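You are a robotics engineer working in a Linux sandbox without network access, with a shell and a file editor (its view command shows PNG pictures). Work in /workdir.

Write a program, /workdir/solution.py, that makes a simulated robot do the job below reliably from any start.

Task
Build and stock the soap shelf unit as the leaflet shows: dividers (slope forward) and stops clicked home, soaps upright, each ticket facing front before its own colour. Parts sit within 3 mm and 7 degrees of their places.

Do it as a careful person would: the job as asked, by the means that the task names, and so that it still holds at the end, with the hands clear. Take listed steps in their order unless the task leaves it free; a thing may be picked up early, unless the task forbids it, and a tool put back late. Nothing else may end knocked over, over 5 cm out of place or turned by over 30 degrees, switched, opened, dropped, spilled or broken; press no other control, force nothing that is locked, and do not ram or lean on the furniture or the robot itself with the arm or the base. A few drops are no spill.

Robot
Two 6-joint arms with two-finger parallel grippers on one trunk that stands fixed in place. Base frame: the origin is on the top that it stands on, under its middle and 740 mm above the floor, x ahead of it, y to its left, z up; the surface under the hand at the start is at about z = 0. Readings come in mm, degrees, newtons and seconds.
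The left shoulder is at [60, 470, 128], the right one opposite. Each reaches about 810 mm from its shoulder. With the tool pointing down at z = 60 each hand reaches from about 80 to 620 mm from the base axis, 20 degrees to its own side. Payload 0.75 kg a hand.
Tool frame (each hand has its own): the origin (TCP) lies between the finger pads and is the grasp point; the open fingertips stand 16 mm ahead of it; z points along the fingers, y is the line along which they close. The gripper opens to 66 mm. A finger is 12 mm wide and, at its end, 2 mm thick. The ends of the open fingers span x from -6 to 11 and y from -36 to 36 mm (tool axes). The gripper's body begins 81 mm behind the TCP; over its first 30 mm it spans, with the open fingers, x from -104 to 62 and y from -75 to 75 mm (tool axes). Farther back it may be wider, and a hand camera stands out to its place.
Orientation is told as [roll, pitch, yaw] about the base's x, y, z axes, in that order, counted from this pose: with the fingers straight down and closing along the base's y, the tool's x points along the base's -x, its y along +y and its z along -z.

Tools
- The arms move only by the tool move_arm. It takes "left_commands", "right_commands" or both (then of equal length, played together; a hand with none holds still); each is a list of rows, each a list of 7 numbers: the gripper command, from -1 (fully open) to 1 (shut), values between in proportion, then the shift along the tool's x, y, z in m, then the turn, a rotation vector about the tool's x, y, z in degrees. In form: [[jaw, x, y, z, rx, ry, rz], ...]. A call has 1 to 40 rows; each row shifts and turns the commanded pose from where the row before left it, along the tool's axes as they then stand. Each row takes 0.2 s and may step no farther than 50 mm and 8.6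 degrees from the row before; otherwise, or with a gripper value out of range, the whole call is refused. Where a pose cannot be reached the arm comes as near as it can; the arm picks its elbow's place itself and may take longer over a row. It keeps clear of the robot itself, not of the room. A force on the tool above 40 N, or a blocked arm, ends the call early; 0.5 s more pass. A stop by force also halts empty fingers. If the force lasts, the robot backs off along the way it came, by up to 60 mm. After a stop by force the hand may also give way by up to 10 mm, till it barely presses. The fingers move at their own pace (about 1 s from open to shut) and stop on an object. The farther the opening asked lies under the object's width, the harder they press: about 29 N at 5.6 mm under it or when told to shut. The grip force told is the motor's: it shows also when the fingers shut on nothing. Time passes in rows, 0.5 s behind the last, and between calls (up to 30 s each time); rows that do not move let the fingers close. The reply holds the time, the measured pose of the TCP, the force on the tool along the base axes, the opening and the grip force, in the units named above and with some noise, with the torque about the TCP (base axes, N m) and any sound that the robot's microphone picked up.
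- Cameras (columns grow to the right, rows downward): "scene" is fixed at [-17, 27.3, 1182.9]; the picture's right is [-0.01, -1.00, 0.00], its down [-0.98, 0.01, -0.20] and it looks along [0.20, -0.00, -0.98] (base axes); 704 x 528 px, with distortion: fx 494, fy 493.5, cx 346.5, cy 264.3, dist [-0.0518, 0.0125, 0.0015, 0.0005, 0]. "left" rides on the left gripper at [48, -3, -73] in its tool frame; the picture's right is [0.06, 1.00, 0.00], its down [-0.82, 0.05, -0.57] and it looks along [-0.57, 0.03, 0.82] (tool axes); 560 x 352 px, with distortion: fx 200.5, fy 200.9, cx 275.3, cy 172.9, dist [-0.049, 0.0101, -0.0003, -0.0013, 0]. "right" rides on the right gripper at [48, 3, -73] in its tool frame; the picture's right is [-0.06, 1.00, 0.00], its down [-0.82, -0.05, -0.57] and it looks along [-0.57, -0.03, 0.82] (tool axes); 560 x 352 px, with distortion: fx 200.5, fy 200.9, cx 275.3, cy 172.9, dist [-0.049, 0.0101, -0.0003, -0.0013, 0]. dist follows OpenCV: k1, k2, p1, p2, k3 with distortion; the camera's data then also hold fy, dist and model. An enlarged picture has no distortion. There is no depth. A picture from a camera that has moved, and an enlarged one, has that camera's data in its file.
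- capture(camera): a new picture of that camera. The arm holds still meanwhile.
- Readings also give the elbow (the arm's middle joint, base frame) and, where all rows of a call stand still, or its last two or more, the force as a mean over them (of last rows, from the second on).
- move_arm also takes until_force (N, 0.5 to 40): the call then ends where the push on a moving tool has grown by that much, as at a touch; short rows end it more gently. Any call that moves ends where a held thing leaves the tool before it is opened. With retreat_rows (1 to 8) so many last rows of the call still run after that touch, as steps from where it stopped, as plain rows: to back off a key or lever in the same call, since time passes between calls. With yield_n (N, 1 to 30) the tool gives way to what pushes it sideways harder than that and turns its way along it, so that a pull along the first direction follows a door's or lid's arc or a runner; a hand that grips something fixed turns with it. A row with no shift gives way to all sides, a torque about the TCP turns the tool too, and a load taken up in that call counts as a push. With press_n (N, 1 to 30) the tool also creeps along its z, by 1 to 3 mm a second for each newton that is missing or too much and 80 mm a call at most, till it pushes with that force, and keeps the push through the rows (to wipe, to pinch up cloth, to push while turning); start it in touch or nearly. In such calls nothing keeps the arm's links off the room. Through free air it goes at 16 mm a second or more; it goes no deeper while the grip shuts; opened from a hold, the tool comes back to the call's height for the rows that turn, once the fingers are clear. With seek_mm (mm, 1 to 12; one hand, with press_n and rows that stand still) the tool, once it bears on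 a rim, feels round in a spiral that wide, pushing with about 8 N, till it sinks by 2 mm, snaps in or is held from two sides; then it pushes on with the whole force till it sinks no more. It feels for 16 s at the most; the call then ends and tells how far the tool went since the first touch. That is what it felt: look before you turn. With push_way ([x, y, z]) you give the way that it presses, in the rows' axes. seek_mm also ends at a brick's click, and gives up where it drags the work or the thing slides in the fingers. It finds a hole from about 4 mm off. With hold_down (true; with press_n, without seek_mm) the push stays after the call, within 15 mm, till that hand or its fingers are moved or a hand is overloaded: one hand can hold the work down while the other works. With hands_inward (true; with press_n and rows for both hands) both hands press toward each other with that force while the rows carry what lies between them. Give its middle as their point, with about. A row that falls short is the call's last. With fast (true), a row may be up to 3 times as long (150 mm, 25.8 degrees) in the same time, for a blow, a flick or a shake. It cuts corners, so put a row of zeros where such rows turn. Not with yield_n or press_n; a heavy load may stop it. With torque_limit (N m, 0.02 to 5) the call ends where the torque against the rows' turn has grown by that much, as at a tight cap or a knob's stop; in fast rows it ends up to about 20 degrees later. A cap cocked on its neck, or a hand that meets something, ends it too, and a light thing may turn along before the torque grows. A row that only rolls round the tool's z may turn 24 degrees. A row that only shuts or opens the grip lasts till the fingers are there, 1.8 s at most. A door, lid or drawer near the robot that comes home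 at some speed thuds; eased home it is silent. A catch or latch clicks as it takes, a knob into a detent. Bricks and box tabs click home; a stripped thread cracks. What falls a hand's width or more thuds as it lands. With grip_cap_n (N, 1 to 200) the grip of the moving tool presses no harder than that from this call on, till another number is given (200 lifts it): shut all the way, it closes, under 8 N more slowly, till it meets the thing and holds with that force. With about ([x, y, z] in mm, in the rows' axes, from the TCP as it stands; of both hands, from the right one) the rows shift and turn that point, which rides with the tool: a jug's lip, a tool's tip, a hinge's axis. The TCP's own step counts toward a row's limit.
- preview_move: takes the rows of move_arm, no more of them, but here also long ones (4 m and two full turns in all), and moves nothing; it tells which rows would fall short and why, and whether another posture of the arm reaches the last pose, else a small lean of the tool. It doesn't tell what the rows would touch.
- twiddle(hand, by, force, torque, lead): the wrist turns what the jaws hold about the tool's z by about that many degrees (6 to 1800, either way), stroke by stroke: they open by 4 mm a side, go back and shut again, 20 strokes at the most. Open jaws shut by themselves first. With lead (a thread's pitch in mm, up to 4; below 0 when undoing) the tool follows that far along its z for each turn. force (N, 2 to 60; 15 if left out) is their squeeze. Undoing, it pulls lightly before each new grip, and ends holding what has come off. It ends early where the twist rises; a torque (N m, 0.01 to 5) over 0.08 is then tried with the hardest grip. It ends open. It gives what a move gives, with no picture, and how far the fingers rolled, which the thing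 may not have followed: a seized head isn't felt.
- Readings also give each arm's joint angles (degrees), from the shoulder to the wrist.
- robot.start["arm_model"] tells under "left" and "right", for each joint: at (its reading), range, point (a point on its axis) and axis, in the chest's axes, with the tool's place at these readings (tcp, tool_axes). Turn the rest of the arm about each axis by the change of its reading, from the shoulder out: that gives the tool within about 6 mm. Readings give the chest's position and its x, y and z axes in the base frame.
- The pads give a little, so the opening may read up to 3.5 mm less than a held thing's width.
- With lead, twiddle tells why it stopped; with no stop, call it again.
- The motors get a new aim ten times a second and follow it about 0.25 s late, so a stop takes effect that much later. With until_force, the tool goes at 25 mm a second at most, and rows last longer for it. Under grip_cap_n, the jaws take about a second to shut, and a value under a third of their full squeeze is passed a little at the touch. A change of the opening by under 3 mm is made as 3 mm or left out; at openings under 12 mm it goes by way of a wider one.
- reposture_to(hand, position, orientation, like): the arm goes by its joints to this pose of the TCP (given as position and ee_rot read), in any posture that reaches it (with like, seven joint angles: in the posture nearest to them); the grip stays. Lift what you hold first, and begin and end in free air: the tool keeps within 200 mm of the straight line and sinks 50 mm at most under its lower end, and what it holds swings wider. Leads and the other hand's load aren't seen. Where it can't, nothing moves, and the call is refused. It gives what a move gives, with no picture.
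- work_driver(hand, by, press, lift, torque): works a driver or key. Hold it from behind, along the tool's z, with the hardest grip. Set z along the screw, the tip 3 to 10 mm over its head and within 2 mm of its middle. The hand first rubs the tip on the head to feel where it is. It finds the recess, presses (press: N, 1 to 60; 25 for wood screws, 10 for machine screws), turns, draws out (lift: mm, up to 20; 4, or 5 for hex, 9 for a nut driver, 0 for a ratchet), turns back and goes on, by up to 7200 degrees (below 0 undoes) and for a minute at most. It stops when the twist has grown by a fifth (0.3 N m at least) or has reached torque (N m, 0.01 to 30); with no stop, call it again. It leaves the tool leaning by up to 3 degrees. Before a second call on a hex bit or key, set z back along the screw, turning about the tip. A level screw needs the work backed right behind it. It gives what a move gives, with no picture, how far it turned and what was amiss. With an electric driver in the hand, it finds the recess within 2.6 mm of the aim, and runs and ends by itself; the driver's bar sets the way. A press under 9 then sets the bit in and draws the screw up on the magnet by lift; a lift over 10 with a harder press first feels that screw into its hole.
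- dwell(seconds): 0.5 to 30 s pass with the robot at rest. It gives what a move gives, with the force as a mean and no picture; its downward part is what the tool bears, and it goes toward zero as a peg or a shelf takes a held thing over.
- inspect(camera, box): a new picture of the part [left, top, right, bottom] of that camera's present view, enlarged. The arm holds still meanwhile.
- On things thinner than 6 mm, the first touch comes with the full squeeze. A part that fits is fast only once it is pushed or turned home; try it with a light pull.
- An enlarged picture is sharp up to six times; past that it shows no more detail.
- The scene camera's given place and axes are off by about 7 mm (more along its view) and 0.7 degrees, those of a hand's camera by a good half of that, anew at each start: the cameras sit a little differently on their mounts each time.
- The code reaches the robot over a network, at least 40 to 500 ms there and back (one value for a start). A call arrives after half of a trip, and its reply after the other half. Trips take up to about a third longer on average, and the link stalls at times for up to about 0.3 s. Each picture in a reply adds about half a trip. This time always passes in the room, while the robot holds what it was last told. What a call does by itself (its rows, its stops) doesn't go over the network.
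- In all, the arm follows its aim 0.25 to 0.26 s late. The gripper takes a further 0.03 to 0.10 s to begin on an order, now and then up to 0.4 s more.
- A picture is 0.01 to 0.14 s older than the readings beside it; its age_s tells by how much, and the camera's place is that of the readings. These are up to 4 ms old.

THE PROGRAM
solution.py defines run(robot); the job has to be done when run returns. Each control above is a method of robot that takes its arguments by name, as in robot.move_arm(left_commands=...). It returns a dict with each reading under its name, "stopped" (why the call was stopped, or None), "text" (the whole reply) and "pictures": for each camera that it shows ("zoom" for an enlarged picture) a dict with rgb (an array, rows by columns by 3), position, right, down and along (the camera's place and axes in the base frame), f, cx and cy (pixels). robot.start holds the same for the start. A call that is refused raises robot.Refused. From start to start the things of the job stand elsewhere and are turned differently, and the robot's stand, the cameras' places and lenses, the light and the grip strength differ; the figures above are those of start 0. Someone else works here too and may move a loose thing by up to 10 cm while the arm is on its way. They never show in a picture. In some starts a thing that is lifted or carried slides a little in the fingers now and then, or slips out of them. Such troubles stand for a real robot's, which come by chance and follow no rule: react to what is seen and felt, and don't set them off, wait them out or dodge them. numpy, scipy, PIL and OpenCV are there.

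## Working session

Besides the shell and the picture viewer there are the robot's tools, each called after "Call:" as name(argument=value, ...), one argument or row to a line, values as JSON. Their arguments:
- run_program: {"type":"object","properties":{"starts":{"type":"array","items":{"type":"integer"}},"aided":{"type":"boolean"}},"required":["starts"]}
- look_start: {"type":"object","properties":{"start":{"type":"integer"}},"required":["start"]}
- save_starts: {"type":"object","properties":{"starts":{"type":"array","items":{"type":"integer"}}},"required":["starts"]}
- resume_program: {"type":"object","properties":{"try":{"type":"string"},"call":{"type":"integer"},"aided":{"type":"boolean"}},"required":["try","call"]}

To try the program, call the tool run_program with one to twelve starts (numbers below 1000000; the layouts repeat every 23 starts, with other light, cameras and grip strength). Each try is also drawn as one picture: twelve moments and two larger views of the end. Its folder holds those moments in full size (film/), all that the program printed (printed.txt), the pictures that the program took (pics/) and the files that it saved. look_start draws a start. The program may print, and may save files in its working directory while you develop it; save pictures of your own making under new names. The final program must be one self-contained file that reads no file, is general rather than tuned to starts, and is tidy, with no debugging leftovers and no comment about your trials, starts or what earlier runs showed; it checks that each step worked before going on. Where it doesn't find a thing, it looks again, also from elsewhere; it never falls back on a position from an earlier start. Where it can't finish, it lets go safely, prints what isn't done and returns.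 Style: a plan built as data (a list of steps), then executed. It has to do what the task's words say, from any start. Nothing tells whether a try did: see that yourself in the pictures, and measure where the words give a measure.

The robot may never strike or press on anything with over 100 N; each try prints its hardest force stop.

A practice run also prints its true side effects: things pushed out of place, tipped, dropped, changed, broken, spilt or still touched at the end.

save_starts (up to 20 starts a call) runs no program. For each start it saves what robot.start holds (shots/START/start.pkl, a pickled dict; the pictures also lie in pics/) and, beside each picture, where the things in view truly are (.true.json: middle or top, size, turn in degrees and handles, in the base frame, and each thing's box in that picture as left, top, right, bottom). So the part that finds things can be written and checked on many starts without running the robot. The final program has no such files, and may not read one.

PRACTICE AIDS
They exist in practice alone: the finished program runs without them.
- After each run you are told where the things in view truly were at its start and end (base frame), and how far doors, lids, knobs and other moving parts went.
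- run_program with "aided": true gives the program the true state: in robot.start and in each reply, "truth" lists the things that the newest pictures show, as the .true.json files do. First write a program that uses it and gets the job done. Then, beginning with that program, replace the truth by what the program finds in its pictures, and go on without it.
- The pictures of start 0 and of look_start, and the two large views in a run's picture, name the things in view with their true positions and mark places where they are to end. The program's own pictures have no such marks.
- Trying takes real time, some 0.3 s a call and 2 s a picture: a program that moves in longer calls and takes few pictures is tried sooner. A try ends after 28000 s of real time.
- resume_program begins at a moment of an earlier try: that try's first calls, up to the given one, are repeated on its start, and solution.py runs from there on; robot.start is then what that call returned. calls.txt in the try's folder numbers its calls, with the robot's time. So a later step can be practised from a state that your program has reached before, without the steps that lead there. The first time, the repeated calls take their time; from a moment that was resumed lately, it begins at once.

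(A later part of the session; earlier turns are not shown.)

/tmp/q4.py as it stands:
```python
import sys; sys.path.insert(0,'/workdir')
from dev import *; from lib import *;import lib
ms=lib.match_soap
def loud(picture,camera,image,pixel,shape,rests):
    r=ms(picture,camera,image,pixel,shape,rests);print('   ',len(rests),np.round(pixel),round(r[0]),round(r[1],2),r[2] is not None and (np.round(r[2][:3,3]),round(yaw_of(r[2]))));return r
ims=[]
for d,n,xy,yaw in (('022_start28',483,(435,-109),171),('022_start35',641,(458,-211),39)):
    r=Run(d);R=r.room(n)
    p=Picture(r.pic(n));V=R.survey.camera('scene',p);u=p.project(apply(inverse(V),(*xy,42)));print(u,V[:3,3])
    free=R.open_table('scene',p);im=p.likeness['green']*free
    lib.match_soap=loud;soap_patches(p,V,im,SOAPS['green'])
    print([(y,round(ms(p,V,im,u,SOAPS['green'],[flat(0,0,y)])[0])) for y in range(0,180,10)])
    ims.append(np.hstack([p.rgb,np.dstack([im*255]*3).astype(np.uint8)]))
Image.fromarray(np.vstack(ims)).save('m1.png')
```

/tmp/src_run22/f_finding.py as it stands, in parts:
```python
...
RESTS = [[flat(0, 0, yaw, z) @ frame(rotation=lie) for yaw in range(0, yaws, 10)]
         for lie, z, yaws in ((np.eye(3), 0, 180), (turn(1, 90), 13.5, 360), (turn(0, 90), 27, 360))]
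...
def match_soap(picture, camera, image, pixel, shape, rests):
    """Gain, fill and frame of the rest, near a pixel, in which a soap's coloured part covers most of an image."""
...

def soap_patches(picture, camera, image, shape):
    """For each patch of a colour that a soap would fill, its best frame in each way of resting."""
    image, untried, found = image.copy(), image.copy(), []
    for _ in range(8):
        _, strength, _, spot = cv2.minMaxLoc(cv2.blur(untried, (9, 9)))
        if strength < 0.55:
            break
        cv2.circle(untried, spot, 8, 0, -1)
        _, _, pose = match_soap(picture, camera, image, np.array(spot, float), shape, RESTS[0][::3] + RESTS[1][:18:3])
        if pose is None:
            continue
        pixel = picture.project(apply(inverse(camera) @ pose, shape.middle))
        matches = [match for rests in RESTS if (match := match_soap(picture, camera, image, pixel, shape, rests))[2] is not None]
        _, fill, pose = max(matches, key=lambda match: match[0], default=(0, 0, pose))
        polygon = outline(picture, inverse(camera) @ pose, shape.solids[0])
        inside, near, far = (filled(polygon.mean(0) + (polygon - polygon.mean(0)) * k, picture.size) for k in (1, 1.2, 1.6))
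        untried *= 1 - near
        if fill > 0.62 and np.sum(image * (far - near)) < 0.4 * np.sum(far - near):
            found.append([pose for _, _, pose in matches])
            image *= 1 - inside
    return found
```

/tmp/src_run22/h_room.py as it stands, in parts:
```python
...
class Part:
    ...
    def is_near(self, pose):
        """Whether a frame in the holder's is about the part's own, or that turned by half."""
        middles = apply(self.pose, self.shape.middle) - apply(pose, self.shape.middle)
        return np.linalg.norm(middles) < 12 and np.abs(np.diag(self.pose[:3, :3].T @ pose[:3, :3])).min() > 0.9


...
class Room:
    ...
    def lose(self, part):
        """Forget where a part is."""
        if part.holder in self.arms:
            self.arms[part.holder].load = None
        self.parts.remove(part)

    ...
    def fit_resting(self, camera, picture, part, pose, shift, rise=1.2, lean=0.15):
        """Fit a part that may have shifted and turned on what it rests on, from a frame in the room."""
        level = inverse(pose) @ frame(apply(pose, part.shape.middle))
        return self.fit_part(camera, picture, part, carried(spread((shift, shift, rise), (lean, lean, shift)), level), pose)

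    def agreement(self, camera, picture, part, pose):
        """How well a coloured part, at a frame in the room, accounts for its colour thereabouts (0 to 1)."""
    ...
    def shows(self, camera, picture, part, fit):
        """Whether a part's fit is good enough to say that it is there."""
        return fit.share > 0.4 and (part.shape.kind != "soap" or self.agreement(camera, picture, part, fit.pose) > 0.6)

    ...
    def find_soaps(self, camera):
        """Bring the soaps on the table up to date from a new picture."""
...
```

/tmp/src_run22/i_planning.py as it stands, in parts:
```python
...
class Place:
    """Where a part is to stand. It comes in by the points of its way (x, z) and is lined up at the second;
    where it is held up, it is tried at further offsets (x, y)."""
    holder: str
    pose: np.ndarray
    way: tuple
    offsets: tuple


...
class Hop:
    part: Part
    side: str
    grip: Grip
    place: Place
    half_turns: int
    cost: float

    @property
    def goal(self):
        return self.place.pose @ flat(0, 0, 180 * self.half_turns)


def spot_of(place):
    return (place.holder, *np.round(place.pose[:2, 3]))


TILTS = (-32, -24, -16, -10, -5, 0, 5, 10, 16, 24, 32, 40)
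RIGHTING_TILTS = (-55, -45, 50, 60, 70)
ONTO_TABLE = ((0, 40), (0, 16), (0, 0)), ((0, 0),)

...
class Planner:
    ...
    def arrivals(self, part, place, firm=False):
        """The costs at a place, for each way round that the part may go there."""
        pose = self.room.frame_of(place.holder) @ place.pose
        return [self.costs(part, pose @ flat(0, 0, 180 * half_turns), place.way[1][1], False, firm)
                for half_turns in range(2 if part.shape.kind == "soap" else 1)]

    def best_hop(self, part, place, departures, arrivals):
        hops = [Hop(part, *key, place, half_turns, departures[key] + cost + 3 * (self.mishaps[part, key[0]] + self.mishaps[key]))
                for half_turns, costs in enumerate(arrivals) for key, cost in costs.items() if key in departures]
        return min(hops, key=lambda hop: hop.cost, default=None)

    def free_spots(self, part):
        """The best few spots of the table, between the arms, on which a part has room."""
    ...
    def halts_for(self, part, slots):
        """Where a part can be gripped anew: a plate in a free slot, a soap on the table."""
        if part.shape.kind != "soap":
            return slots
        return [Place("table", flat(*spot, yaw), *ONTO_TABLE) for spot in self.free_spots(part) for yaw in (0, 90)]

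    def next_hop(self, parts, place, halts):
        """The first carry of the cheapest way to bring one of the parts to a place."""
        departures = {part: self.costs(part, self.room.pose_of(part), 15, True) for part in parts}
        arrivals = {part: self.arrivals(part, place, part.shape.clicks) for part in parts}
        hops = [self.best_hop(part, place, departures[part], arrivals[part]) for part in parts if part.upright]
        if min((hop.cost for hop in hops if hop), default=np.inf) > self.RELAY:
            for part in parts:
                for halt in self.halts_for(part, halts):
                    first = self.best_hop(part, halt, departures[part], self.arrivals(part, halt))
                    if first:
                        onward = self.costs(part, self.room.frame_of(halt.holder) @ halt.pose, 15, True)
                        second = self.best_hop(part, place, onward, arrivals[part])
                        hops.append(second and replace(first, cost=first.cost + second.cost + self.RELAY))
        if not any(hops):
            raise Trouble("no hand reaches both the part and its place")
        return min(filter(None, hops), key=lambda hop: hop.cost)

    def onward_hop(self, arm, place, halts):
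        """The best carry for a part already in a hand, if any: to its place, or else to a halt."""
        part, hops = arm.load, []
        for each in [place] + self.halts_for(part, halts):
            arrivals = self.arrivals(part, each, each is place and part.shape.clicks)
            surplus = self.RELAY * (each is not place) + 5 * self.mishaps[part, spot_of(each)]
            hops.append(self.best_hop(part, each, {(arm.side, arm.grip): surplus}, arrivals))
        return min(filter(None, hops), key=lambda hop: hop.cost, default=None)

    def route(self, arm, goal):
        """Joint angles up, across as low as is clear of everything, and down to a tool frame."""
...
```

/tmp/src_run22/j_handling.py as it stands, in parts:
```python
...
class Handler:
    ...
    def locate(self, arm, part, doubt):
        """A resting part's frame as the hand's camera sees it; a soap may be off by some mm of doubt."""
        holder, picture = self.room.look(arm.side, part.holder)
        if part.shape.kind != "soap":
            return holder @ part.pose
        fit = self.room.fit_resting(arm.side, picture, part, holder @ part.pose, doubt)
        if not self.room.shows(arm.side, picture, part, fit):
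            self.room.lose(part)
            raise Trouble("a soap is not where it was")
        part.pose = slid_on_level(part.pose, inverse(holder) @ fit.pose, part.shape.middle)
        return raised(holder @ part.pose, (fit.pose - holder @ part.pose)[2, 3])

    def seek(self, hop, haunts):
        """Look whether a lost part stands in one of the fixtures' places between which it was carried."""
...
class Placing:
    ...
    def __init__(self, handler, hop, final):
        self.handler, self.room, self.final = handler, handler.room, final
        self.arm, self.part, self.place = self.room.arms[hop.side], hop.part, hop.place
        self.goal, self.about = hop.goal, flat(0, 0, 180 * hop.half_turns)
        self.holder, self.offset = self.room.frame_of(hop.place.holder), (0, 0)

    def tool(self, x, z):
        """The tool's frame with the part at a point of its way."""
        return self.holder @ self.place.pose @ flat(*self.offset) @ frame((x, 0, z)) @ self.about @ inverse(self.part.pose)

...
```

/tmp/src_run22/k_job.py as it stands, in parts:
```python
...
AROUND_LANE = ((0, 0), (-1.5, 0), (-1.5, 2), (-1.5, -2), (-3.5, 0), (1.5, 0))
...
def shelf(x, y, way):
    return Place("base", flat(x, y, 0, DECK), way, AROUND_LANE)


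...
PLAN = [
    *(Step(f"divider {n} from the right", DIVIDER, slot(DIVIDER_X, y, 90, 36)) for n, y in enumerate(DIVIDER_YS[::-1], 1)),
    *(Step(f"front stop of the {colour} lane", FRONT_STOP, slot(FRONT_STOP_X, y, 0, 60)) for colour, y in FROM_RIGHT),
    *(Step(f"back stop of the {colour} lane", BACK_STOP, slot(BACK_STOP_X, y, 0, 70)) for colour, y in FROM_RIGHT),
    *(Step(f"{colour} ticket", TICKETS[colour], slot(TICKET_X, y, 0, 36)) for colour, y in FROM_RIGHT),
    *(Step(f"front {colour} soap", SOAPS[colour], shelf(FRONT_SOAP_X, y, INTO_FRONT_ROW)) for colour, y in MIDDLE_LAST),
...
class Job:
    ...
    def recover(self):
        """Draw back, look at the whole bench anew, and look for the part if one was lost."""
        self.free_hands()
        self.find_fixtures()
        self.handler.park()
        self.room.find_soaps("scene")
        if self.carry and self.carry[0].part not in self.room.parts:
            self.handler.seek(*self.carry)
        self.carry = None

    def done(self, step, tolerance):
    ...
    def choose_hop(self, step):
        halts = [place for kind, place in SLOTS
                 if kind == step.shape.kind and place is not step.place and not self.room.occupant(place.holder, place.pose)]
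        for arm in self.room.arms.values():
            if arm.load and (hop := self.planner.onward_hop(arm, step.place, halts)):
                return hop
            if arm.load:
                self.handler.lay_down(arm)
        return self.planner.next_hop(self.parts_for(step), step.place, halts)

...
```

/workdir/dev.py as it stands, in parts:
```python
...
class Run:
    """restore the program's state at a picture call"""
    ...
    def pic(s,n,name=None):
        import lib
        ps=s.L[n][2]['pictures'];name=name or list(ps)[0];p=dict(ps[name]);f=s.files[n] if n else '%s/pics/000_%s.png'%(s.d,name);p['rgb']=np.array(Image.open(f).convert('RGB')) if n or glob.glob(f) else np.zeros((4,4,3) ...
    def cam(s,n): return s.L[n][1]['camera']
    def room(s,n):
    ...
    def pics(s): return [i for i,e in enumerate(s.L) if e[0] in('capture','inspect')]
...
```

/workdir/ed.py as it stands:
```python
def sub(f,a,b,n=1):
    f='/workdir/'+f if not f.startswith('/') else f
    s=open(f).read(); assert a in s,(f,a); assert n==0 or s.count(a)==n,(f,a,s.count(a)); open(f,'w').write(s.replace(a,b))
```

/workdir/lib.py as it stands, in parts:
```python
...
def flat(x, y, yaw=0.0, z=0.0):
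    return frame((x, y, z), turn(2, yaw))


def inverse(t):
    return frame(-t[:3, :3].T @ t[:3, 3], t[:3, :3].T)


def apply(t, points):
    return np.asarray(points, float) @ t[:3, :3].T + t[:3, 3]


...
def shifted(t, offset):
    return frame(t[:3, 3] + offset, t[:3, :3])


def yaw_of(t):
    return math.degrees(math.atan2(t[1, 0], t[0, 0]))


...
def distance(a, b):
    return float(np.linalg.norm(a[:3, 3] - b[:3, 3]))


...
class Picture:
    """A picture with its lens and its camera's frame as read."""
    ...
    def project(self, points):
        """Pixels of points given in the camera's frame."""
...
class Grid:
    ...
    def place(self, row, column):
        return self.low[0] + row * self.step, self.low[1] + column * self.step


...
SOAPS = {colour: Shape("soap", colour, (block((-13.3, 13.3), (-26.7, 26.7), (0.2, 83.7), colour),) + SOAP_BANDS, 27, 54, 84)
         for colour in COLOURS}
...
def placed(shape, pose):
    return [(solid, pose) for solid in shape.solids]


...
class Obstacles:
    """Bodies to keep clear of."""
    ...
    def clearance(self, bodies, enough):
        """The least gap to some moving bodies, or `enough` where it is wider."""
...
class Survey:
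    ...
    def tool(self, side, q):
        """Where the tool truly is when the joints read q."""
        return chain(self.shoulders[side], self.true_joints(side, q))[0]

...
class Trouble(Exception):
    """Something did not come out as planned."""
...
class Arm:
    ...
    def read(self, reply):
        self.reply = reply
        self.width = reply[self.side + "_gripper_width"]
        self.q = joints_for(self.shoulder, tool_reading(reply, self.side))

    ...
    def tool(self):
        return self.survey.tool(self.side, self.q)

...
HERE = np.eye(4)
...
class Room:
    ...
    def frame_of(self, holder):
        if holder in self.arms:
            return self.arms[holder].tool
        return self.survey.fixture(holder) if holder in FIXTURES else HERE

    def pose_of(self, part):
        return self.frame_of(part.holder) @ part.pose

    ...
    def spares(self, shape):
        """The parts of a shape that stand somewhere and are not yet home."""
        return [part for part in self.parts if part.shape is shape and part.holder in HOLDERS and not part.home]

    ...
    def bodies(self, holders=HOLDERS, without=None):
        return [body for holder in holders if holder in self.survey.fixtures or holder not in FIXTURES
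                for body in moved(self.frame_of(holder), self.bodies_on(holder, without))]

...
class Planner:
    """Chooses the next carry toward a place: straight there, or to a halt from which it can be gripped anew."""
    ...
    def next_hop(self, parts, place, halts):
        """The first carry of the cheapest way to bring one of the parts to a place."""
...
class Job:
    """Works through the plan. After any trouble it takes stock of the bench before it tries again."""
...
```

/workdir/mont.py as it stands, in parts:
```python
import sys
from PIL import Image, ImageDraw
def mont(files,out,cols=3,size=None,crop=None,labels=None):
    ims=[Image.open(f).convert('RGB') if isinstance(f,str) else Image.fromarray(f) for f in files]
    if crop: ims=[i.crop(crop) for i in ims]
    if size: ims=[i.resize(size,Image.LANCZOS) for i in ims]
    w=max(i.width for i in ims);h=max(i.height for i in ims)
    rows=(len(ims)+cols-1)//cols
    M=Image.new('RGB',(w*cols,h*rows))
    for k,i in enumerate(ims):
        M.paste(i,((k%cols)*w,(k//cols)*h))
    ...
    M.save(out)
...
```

```bash
cd /workdir && cat > /tmp/e10.py <<'E'
import sys; sys.path.insert(0,'/workdir')
from ed import sub
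sub('src/f_finding.py','''def soap_patches(picture, camera, image, shape):''','''def soap_middle(picture, camera, image, pixel, shape):
    """Climb from a pixel to the middle of the best soap-sized patch thereabouts."""
    for _ in range(4):
        _, _, pose = match_soap(picture, camera, image, pixel, shape, RESTS[0][::3] + RESTS[1][:18:3])
        last, pixel = pixel, pixel if pose is None else picture.project(apply(inverse(camera) @ pose, shape.middle))
        if np.linalg.norm(pixel - last) < 4:
            break
    return pixel


def soap_patches(picture, camera, image, shape):''')
sub('src/f_finding.py','''        _, _, pose = match_soap(picture, camera, image, np.array(spot, float), shape, RESTS[0][::3] + RESTS[1][:18:3])
        if pose is None:
            continue
        pixel = picture.project(apply(inverse(camera) @ pose, shape.middle))
        matches = [match for rests in RESTS if (match := match_soap(picture, camera, image, pixel, shape, rests))[2] is not None]
        _, fill, pose = max(matches, key=lambda match: match[0], default=(0, 0, pose))
''','''        pixel = soap_middle(picture, camera, image, np.array(spot, float), shape)
        matches = [match for rests in RESTS if (match := match_soap(picture, camera, image, pixel, shape, rests))[2] is not None]
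        if not matches:
            continue
        _, fill, pose = max(matches, key=lambda match: match[0])
''')
sub('src/f_finding.py','for _ in range(8):','for _ in range(10):')
sub('src/h_room.py','''        """Whether a frame in the holder's is about the part's own, or that turned by half."""
        middles = apply(self.pose, self.shape.middle) - apply(pose, self.shape.middle)
        return np.linalg.norm(middles) < 12 and np.abs(np.diag(self.pose[:3, :3].T @ pose[:3, :3])).min() > 0.9''',
'''        """Whether a frame in the holder's has its middle about where the part's is, and rests in the same way."""
        middles = apply(self.pose, self.shape.middle) - apply(pose, self.shape.middle)
        return np.linalg.norm(middles) < 12 and abs(self.pose[2, :3] @ pose[2, :3]) > 0.9''')
sub('src/h_room.py','''self.agreement(camera, picture, part, fit.pose) > 0.6)''','''fit.share + self.agreement(camera, picture, part, fit.pose) > 1)''')
sub('src/j_handling.py','''            self.room.lose(part)
            raise Trouble("a soap is not where it was")''','''            self.room.lose(part)
            self.room.find_soaps(arm.side)
            raise Trouble("a soap is not where it was")''')
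sub('src/k_job.py','''        if self.carry and self.carry[0].part not in self.room.parts:
            self.handler.seek(*self.carry)
        self.carry = None
''','''        if self.carry and self.is_missing(self.carry[0].part):
            self.handler.seek(*self.carry)
        self.carry = None

    def is_missing(self, part):
        """Whether a part was lost and has not turned up again."""
        known, needed = (sum(each.shape is part.shape for each in things) for things in (self.room.parts, PLAN))
        return part not in self.room.parts and known < needed
''')
E
python3 /tmp/e10.py && python3 build.py && python3 /tmp/q4.py | grep -v "^\[(" ; cat > /tmp/q5.py <<'E'
"""hand-camera re-find at the first look of each take"""
import sys,time; sys.path.insert(0,'/workdir')
from dev import *; from lib import *
for d in sys.argv[1:]:
    r=Run(d);lines=open(r.d+'/log.txt').read().split('\n');o=d;t=time.time()
    for i,l in enumerate(lines):
        if 'HOP' in l and ' table [' in l.split('->')[0]:
            n=next(int(m.split()[0]) for m in lines[i:] if 'part soap' in m)
            R=r.room(n);c=r.cam(n);p=Picture(r.pic(n));tool=R.arms[c].tool
            part=min((q for q in R.parts if q.holder=='table'),key=lambda q:np.linalg.norm(q.pose[:2,3]-apply(tool,(0,0,60))[:2]))
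            f=R.fit_resting(c,p,part,part.pose,6);R.lose(part);before=list(R.parts);R.capture=lambda c:p;R.find_soaps(c)
            new=[q for q in R.parts if q not in before];gone=[q for q in before if q not in R.parts]
            o+=' |'+' '.join('%s%s %.0f %.0f'%(q.shape.material[0],'' if q.upright else 'L',distance(q.pose,f.pose),(yaw_of(q.pose)-yaw_of(f.pose)+90)%180-90) for q in new)+'-'*len(gone)
    print(o,'%.0fs'%(time.time()-t),flush=True)
E
python3 /tmp/q5.py 022_start23 022_start26 022_start27 022_start28 022_start29 022_start31 & python3 /tmp/q5.py 022_start32 022_start33 022_start34 022_start35 022_start36 022_start38; wait
```

```text
[467.06 252.83] [  10.66 -332.48  986.64]
    12 [473. 206.] -228 0.32 (array([479., -61.,   0.]), 120)
    12 [470. 224.] -28 0.48 (array([453., -92.,   0.]), 120)
    12 [469. 242.] 465 0.77 (array([ 434., -114.,    0.]), 0)
    12 [468. 255.] 452 0.76 (array([ 434., -114.,    0.]), 0)
    18 [468. 255.] 483 0.78 (array([ 434., -114.,    0.]), 170)
    36 [468. 255.] 297 0.65 (array([493., -79.,  13.]), -150)
    36 [468. 255.] 327 0.67 (array([462., -62.,  27.]), -20)
    12 [479. 298.] 347 0.73 (array([ 418., -198.,    0.]), 90)
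    12 [488. 293.] 348 0.73 (array([ 418., -198.,    0.]), 90)
    18 [488. 293.] 394 0.78 (array([ 416., -197.,    0.]), 100)
    36 [488. 293.] -42 0.48 (array([ 477., -174.,   13.]), -160)
    36 [488. 293.] 271 0.67 (array([ 384., -202.,   27.]), 100)
    12 [445. 152.] -374 0.21 (array([519.,  97.,   0.]), 120)
    12 [440. 160.] -376 0.21 (array([526., 102.,   0.]), 120)
    18 [441. 157.] -364 0.2 (array([521.,  99.,   0.]), 130)
    36 [441. 157.] -537 0.17 (array([594., 170.,  13.]), -140)
    36 [441. 157.] -386 0.19 (array([568., 138.,  27.]), -50)
[475.8  307.83] [  71.38 -303.04 1017.5 ]
    12 [494. 268.] -38 0.48 (array([ 504., -196.,    0.]), 120)
    12 [487. 287.] 456 0.68 (array([ 498., -251.,   13.]), 120)
    12 [481. 308.] 676 0.87 (array([ 455., -212.,    0.]), 30)
    12 [475. 309.] 679 0.88 (array([ 455., -212.,    0.]), 30)
    18 [475. 309.] 723 0.9 (array([ 455., -212.,    0.]), 40)
    36 [475. 309.] 441 0.68 (array([ 488., -255.,   13.]), 110)
    36 [475. 309.] 461 0.71 (array([ 494., -245.,   27.]), -140)
    12 [455. 214.] -379 0.22 (array([531., -62.,   0.]), 120)
    12 [447. 230.] -375 0.22 (array([531., -62.,   0.]), 120)
    18 [447. 230.] -375 0.22 (array([531., -62.,   0.]), 120)
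    36 [447. 230.] -686 0.16 (array([526., -59.,  13.]), 30)
    36 [447. 230.] -451 0.19 (array([616., -14.,  27.]), -60)
022_start23 |o 1 0 |g 1 0 |p 1 0 |o 0 0 |g 0 0 |p 1 0 11s
022_start32 |o 0 -0 |g 0 0 |p 1 -0 o 262 -76- |o 0 0 |g 1 0 |p 1 0 15s
022_start26 |o 0 0 |g 0 -0 |p 0 0 |o 0 -0 |g 0 0 |p 1 -0 8s
022_start27 |o 1 -0 |g 0 -0 |p 1 0 |o 0 -0 |g 0 -0 |p 0 -0 8s
022_start33 |o 0 -0 |o 0 0 |g 2 -0 |p 1 -0 |o 2 -0 |g 2 -0 |p 0 -0 |p 0 -0 17s
022_start34 |o 0 -0 |g 1 -0 |p 0 -0 |o 2 0 |g 1 0 |p 0 -0 15s
022_start28 |o 0 0 |o 0 0 |g 1 -0 |g 1 -0 g 87 75 |p 1 0 |o 0 0 |g 0 -0 |g 0 0 | | 24s
022_start29 |o 1 0 |g 1 -0 |p 1 -0 |o 0 0 |g 0 0 |p 2 0 10s
022_start35 |o 1 -0 |g 1 -0 |p 1 -0 |o 0 -0 |g 9 25 |g 1 -0 |p 0 -0 17s
022_start31 |o 0 0 |g 0 0 |p 0 0 |o 1 -0 |g 0 -0 |p 0 0 |p 0 0 16s
022_start36 |o 1 0 |g 0 -0 |p 0 0 |o 0 0 |g 1 0 |p 1 0 17s
022_start38 |o 1 0 |g 0 -0 |p 0 -0 |o 2 0 |g 0 0 |p 0 0 13s
```

```bash
cd /workdir && cat > /tmp/q6.py <<'E'
"""planner feasibility for lying soaps"""
import sys,time; sys.path.insert(0,'/workdir')
from dev import *; from lib import *
rng=np.random.default_rng(int(sys.argv[1]))
for d in sys.argv[2:]:
    r=Run(d);lines=open(r.d+'/log.txt').read().split('\n')
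    n=int(next(l for l in lines if 'STEP back orange soap' in l).split()[0])+2
    for k in range(10):
        R=r.room(n);job=Job.__new__(Job);job.room=R;P=Planner(R)
        parts=R.spares(SOAPS['orange'])[:1];part=parts[0]
        spots=[q.pose[:2,3] for q in r.room(40 if 40 in r.pics() else min(m for m in r.pics() if m>40)).parts if q.holder=='table']
        while 1:
            kind=1+k%2;rest=RESTS[kind][rng.integers(36)];xy=spots[rng.integers(6)]+rng.normal(0,30,2)
            part.pose=shifted(rest,np.r_[xy,0]-apply(rest,part.shape.middle)*(1,1,0))
            if Obstacles(R.bodies(without=part)+R.surroundings).clearance(placed(part.shape,part.pose),5)>1:break
        t=time.time()
        try: h=P.next_hop(parts,PLAN[16].place,[]);s='%s %.0f/%.0f cost %.0f'%(h.side,h.grip.width,math.degrees(math.asin(-h.grip.tool[2,0])),h.cost)
        except Trouble as e: s='NONE'
        print(d[-7:],('face','side')[kind-1],np.round(xy),'top toward %.0f'%math.degrees(math.atan2(part.pose[1,2],part.pose[0,2])),s,'%.0fs'%(time.time()-t),flush=True)
E
python3 /tmp/q6.py 1 022_start23 022_start27 022_start28 > /tmp/o1 & python3 /tmp/q6.py 2 022_start32 022_start34 022_start36 > /tmp/o2; wait; cat /tmp/o1 /tmp/o2
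```

```text
start23 face [ 316. -448.] top toward -70 right 54/50 cost 31 1s
start23 side [ 418. -491.] top toward -0 right 27/50 cost 30 1s
start23 face [ 378. -358.] top toward 30 NONE 1s
start23 side [ 410. -194.] top toward -50 NONE 1s
start23 face [ 232. -467.] top toward -100 right 54/50 cost 31 1s
start23 side [ 344. -385.] top toward 10 right 27/60 cost 38 1s
start23 face [ 427. -492.] top toward -170 NONE 1s
start23 side [ 345. -347.] top toward 80 right 27/70 cost 44 1s
start23 face [ 251. -471.] top toward -60 right 54/50 cost 31 1s
start23 side [ 386. -403.] top toward -120 right 27/-32 cost 17 1s
start27 face [ 189. -385.] top toward 140 NONE 1s
start27 side [ 272. -239.] top toward -130 NONE 1s
start27 face [ 418. -222.] top toward -80 right 54/-45 cost 31 1s
start27 side [ 409. -177.] top toward 80 right 27/60 cost 40 1s
start27 face [ 170. -348.] top toward 160 NONE 1s
start27 side [ 409. -215.] top toward -40 NONE 1s
start27 face [150. -49.] top toward -100 NONE 1s
start27 side [  45. -256.] top toward 40 NONE 1s
start27 face [139. -67.] top toward 20 NONE 1s
start27 side [136. -21.] top toward -130 NONE 1s
start28 face [ 415. -219.] top toward -90 right 54/-45 cost 31 1s
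start28 side [ 297. -454.] top toward 70 right 27/-32 cost 18 1s
start28 face [ 405. -269.] top toward 100 right 54/-45 cost 33 1s
start28 side [ 447. -140.] top toward -80 NONE 1s
start28 face [419. -98.] top toward -110 right 54/60 cost 39 1s
start28 side [ 250. -250.] top toward -140 NONE 1s
start28 face [ 428. -116.] top toward -160 right 54/70 cost 43 1s
start28 side [ 229. -251.] top toward -0 right 27/-32 cost 17 1s
start28 face [ 311. -270.] top toward 170 right 54/-45 cost 32 1s
start28 side [ 479. -224.] top toward -170 right 27/-32 cost 18 1s
start32 face [ 367. -292.] top toward 160 NONE 1s
start32 side [ 455. -299.] top toward 170 right 27/-45 cost 32 1s
start32 face [ 452. -287.] top toward 130 right 54/-45 cost 31 1s
start32 side [ 384. -105.] top toward 110 NONE 1s
start32 face [ 486. -258.] top toward 70 NONE 1s
start32 side [404. -77.] top toward -70 right 27/50 cost 30 1s
start32 face [ 472. -273.] top toward -140 right 54/70 cost 48 1s
start32 side [ 346. -295.] top toward -0 right 27/50 cost 31 1s
start32 face [ 484. -276.] top toward -160 NONE 1s
start32 side [ 509. -241.] top toward 60 NONE 1s
start34 face [ 391. -319.] top toward 30 NONE 1s
start34 side [  47. -238.] top toward -100 NONE 1s
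start34 face [  76. -119.] top toward 170 NONE 1s
start34 side [  49. -260.] top toward -80 NONE 1s
start34 face [457. -47.] top toward 120 NONE 1s
start34 side [  65. -205.] top toward -90 NONE 1s
start34 face [ 455. -328.] top toward -20 NONE 1s
start34 side [  76. -120.] top toward -120 right 27/-32 cost 17 2s
start34 face [100. -93.] top toward -90 NONE 1s
start34 side [  31. -234.] top toward -60 right 27/60 cost 40 1s
start36 face [ 156. -282.] top toward -90 NONE 1s
start36 side [ 287. -269.] top toward -160 right 27/50 cost 32 1s
start36 face [ 212. -290.] top toward -140 NONE 1s
start36 side [ 159. -204.] top toward 80 right 27/50 cost 34 1s
start36 face [ 425. -169.] top toward 170 NONE 1s
start36 side [ 222. -396.] top toward 90 right 27/50 cost 32 1s
start36 face [ 357. -275.] top toward 50 NONE 1s
start36 side [ 276. -394.] top toward 40 NONE 1s
start36 face [ 299. -330.] top toward 0 NONE 1s
start36 side [ 298. -273.] top toward 40 NONE 1s
```

```bash
cd /workdir && cat > /tmp/e11.py <<'E'
import sys; sys.path.insert(0,'/workdir')
from ed import sub
f='src/i_planning.py'
sub(f,'''    """Where a part is to stand. It comes in by the points of its way (x, z) and is lined up at the second;
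    where it is held up, it is tried at further offsets (x, y)."""
    holder: str
    pose: np.ndarray
    way: tuple
    offsets: tuple
''','''    """Where a part is to be put, in any one of some rests. It comes in by the points of its way (x, z)
    and is lined up at the second; where it is held up, it is tried at further offsets (x, y)."""
    holder: str
    pose: np.ndarray
    way: tuple
    offsets: tuple
    rests: tuple = (HERE,)
''')
sub(f,'''    half_turns: int
''','''    rest: np.ndarray
''')
sub(f,'self.place.pose @ flat(0, 0, 180 * self.half_turns)','self.place.pose @ self.rest')
sub(f,'''RIGHTING_TILTS = (-55, -45, 50, 60, 70)
''','''RIGHTING_TILTS = (-90, -70, -55, -45, 50, 60, 70, 90)
EITHER_FACE = (HERE, flat(0, 0, 180))
''')
sub(f,'''        """The costs at a place, for each way round that the part may go there."""
        pose = self.room.frame_of(place.holder) @ place.pose
        return [self.costs(part, pose @ flat(0, 0, 180 * half_turns), place.way[1][1], False, firm)
                for half_turns in range(2 if part.shape.kind == "soap" else 1)]
''','''        """The costs at a place, for each of its rests."""
        pose = self.room.frame_of(place.holder) @ place.pose
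        return [self.costs(part, pose @ rest, place.way[1][1], False, firm) for rest in place.rests]
''')
sub(f,'''        hops = [Hop(part, *key, place, half_turns, departures[key] + cost + 3 * (self.mishaps[part, key[0]] + self.mishaps[key]))
                for half_turns, costs in enumerate(arrivals) for key, cost in costs.items() if key in departures]
        return min(hops, key=lambda hop: hop.cost, default=None)
''','''        return cheapest(Hop(part, *key, place, rest, departures[key] + cost + 3 * (self.mishaps[part, key[0]] + self.mishaps[key]))
                        for rest, costs in zip(place.rests, arrivals) for key, cost in costs.items() if key in departures)
''')
sub(f,'''def spot_of(place):''','''def cheapest(hops):
    return min(filter(None, hops), key=lambda hop: hop.cost, default=None)


def spot_of(place):''')
sub(f,'''flat(*spot, yaw), *ONTO_TABLE) for spot in self.free_spots(part) for yaw in (0, 90)]

    def next_hop(self, parts, place, halts):
        """The first carry of the cheapest way to bring one of the parts to a place."""
        departures = {part: self.costs(part, self.room.pose_of(part), 15, True) for part in parts}
        arrivals = {part: self.arrivals(part, place, part.shape.clicks) for part in parts}
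        hops = [self.best_hop(part, place, departures[part], arrivals[part]) for part in parts if part.upright]
        if min((hop.cost for hop in hops if hop), default=np.inf) > self.RELAY:
            for part in parts:
                for halt in self.halts_for(part, halts):
                    first = self.best_hop(part, halt, departures[part], self.arrivals(part, halt))
                    if first:
                        onward = self.costs(part, self.room.frame_of(halt.holder) @ halt.pose, 15, True)
                        second = self.best_hop(part, place, onward, arrivals[part])
                        hops.append(second and replace(first, cost=first.cost + second.cost + self.RELAY))
        if not any(hops):
            raise Trouble("no hand reaches both the part and its place")
        return min(filter(None, hops), key=lambda hop: hop.cost)
''','''flat(*spot, yaw), *ONTO_TABLE, EITHER_FACE) for spot in self.free_spots(part) for yaw in (0, 90)]

    def beds_for(self, part):
        """Where a soap that lies awkwardly has room to be laid anew."""
        obstacles = Obstacles(self.room.bodies(without=part) + self.room.surroundings)
        lie = shifted(part.pose, apply(part.pose, part.shape.middle) * (-1, -1, 0))
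        beds = [flat(*spot, yaw) for spot in self.free_spots(part) for yaw in range(0, 360, 45)]
        return [Place("table", bed, *ONTO_TABLE, (lie,)) for bed in beds if obstacles.clearance(placed(part.shape, bed @ lie), 9) > 8]

    def relay(self, part, departures, halts, arrivals):
        """The first carry of the cheapest way, by one of the halts, to one of the places whose costs are given."""
        hops = []
        for halt in halts:
            if first := self.best_hop(part, halt, departures, self.arrivals(part, halt)):
                onward = self.costs(part, self.room.frame_of(halt.holder) @ first.goal, 15, True)
                second = cheapest(self.best_hop(part, place, onward, costs) for place, costs in arrivals.items())
                hops.append(second and replace(first, cost=first.cost + second.cost + self.RELAY))
        return cheapest(hops)

    def next_hop(self, parts, place, slots):
        """The first carry of the cheapest way to bring one of the parts to a place."""
        departures = {part: self.costs(part, self.room.pose_of(part), 15, True) for part in parts}
        arrivals = {part: self.arrivals(part, place, part.shape.clicks) for part in parts}
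        hop = cheapest(self.best_hop(part, place, departures[part], arrivals[part]) for part in parts if part.upright)
        if not hop or hop.cost > self.RELAY:
            hop = cheapest([hop] + [self.relay(part, departures[part], self.halts_for(part, slots), {place: arrivals[part]})
                                    for part in parts])
        for part in parts:
            if not (hop or part.upright):
                stands = {halt: self.arrivals(part, halt) for halt in self.halts_for(part, slots)}
                hop = self.relay(part, departures[part], self.beds_for(part), stands)
        if not hop:
            raise Trouble("no hand reaches both the part and its place")
        return hop
''')
sub(f,'''    def onward_hop(self, arm, place, halts):''','''    def onward_hop(self, arm, place, slots):''')
sub(f,'''[place] + self.halts_for(part, halts):''','''[place] + self.halts_for(part, slots):''')
sub(f,'''        return min(filter(None, hops), key=lambda hop: hop.cost, default=None)

    def route''','''        return cheapest(hops)

    def route''')
sub('src/j_handling.py','self.goal, self.about = hop.goal, flat(0, 0, 180 * hop.half_turns)','self.goal, self.rest = hop.goal, hop.rest')
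sub('src/j_handling.py','@ self.about @','@ self.rest @')
sub('src/k_job.py','way, AROUND_LANE)','way, AROUND_LANE, EITHER_FACE)')
sub('src/k_job.py','''        halts = [place for kind''','''        slots = [place for kind''')
sub('src/k_job.py','step.place, halts)','step.place, slots)',2)
sub('/tmp/q6.py',"s='%s %.0f/%.0f cost %.0f'%(h.side,","s='%s %s %.0f/%.0f cost %.0f'%(h.side,'BED' if h.rest[2,2]<.5 else '',")
E
python3 /tmp/e11.py && python3 build.py && (python3 /tmp/q6.py 1 022_start23 022_start27 022_start28 > /tmp/o1 & python3 /tmp/q6.py 2 022_start32 022_start34 022_start36 > /tmp/o2; wait; cat /tmp/o1 /tmp/o2)
```

```text
start23 face [ 316. -448.] top toward -70 right  54/50 cost 31 1s
start23 side [ 418. -491.] top toward -0 right  27/50 cost 30 1s
start23 face [ 378. -358.] top toward 30 right BED 54/90 cost 74 7s
start23 side [ 410. -194.] top toward -50 right BED 27/90 cost 60 7s
start23 face [ 232. -467.] top toward -100 right  54/50 cost 31 1s
start23 side [ 344. -385.] top toward 10 right  27/60 cost 38 1s
start23 face [ 427. -492.] top toward -170 right BED 54/-70 cost 66 8s
start23 side [ 345. -347.] top toward 80 right  27/70 cost 44 1s
start23 face [ 251. -471.] top toward -60 right  54/50 cost 31 1s
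start23 side [ 386. -403.] top toward -120 right  27/-32 cost 17 1s
start27 face [ 189. -385.] top toward 140 NONE 6s
start27 side [ 272. -239.] top toward -130 NONE 6s
start27 face [ 418. -222.] top toward -80 right  54/-45 cost 31 1s
start27 side [ 409. -177.] top toward 80 right  27/60 cost 40 1s
start27 face [ 170. -348.] top toward 160 NONE 6s
start27 side [ 409. -215.] top toward -40 right BED 27/90 cost 60 9s
start27 face [150. -49.] top toward -100 right BED 54/-70 cost 67 9s
start27 side [  45. -256.] top toward 40 NONE 6s
start27 face [139. -67.] top toward 20 left BED 54/-90 cost 78 10s
start27 side [136. -21.] top toward -130 left BED 27/90 cost 61 9s
start28 face [ 415. -219.] top toward -90 right  54/-45 cost 31 1s
start28 side [ 297. -454.] top toward 70 right  27/-32 cost 18 1s
start28 face [ 405. -269.] top toward 100 right  54/-45 cost 33 2s
start28 side [ 447. -140.] top toward -80 right BED 27/90 cost 63 8s
start28 face [419. -98.] top toward -110 right  54/60 cost 39 1s
start28 side [ 250. -250.] top toward -140 right BED 27/-90 cost 62 7s
start28 face [ 428. -116.] top toward -160 right  54/70 cost 43 1s
start28 side [ 229. -251.] top toward -0 right  27/-32 cost 17 1s
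start28 face [ 311. -270.] top toward 170 right  54/-45 cost 32 1s
start28 side [ 479. -224.] top toward -170 right  27/-32 cost 18 1s
start32 face [ 367. -292.] top toward 160 right BED 54/90 cost 76 9s
start32 side [ 455. -299.] top toward 170 right  27/-45 cost 32 1s
start32 face [ 452. -287.] top toward 130 right  54/-45 cost 31 1s
start32 side [ 384. -105.] top toward 110 right BED 27/90 cost 62 9s
start32 face [ 486. -258.] top toward 70 NONE 6s
start32 side [404. -77.] top toward -70 right  27/50 cost 30 2s
start32 face [ 472. -273.] top toward -140 right  54/70 cost 48 1s
start32 side [ 346. -295.] top toward -0 right  27/50 cost 31 1s
start32 face [ 484. -276.] top toward -160 right BED 54/-70 cost 73 7s
start32 side [ 509. -241.] top toward 60 NONE 6s
start34 face [ 391. -319.] top toward 30 right BED 54/70 cost 63 9s
start34 side [  47. -238.] top toward -100 right BED 27/-70 cost 51 10s
start34 face [  76. -119.] top toward 170 right BED 54/90 cost 79 9s
start34 side [  49. -260.] top toward -80 right BED 27/-70 cost 51 10s
start34 face [457. -47.] top toward 120 left BED 54/-70 cost 68 10s
start34 side [  65. -205.] top toward -90 right BED 27/-70 cost 51 9s
start34 face [ 455. -328.] top toward -20 right BED 54/90 cost 75 9s
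start34 side [  76. -120.] top toward -120 right  27/-32 cost 17 2s
start34 face [100. -93.] top toward -90 right BED 54/70 cost 65 9s
start34 side [  31. -234.] top toward -60 right  27/60 cost 40 2s
start36 face [ 156. -282.] top toward -90 right BED 54/70 cost 66 8s
start36 side [ 287. -269.] top toward -160 right  27/50 cost 32 1s
start36 face [ 212. -290.] top toward -140 right BED 54/-70 cost 66 8s
start36 side [ 159. -204.] top toward 80 right  27/50 cost 34 2s
start36 face [ 425. -169.] top toward 170 right BED 54/-90 cost 77 9s
start36 side [ 222. -396.] top toward 90 right  27/50 cost 32 2s
start36 face [ 357. -275.] top toward 50 right BED 54/90 cost 76 8s
start36 side [ 276. -394.] top toward 40 right BED 27/70 cost 49 9s
start36 face [ 299. -330.] top toward 0 right BED 54/90 cost 75 9s
start36 side [ 298. -273.] top toward 40 right BED 27/90 cost 60 8s
```

```bash
cd /workdir && ls && wc -l src/* solution.py
```

```text
build.py
cal.pkl
coarse.pkl
dev.py
ed.py
exp
geofit.py
lib.py
log.txt
m1.png
m2.png
mkresume.py
mont.py
pics
runs
shots
solution.py
src
start0
   125 src/a_geometry.py
   111 src/b_picture.py
   213 src/c_models.py
   158 src/d_fitting.py
   142 src/e_survey.py
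   109 src/f_finding.py
   214 src/g_arm.py
   283 src/h_room.py
   206 src/i_planning.py
   266 src/j_handling.py
   195 src/k_job.py
  2042 solution.py
  4064 total
```

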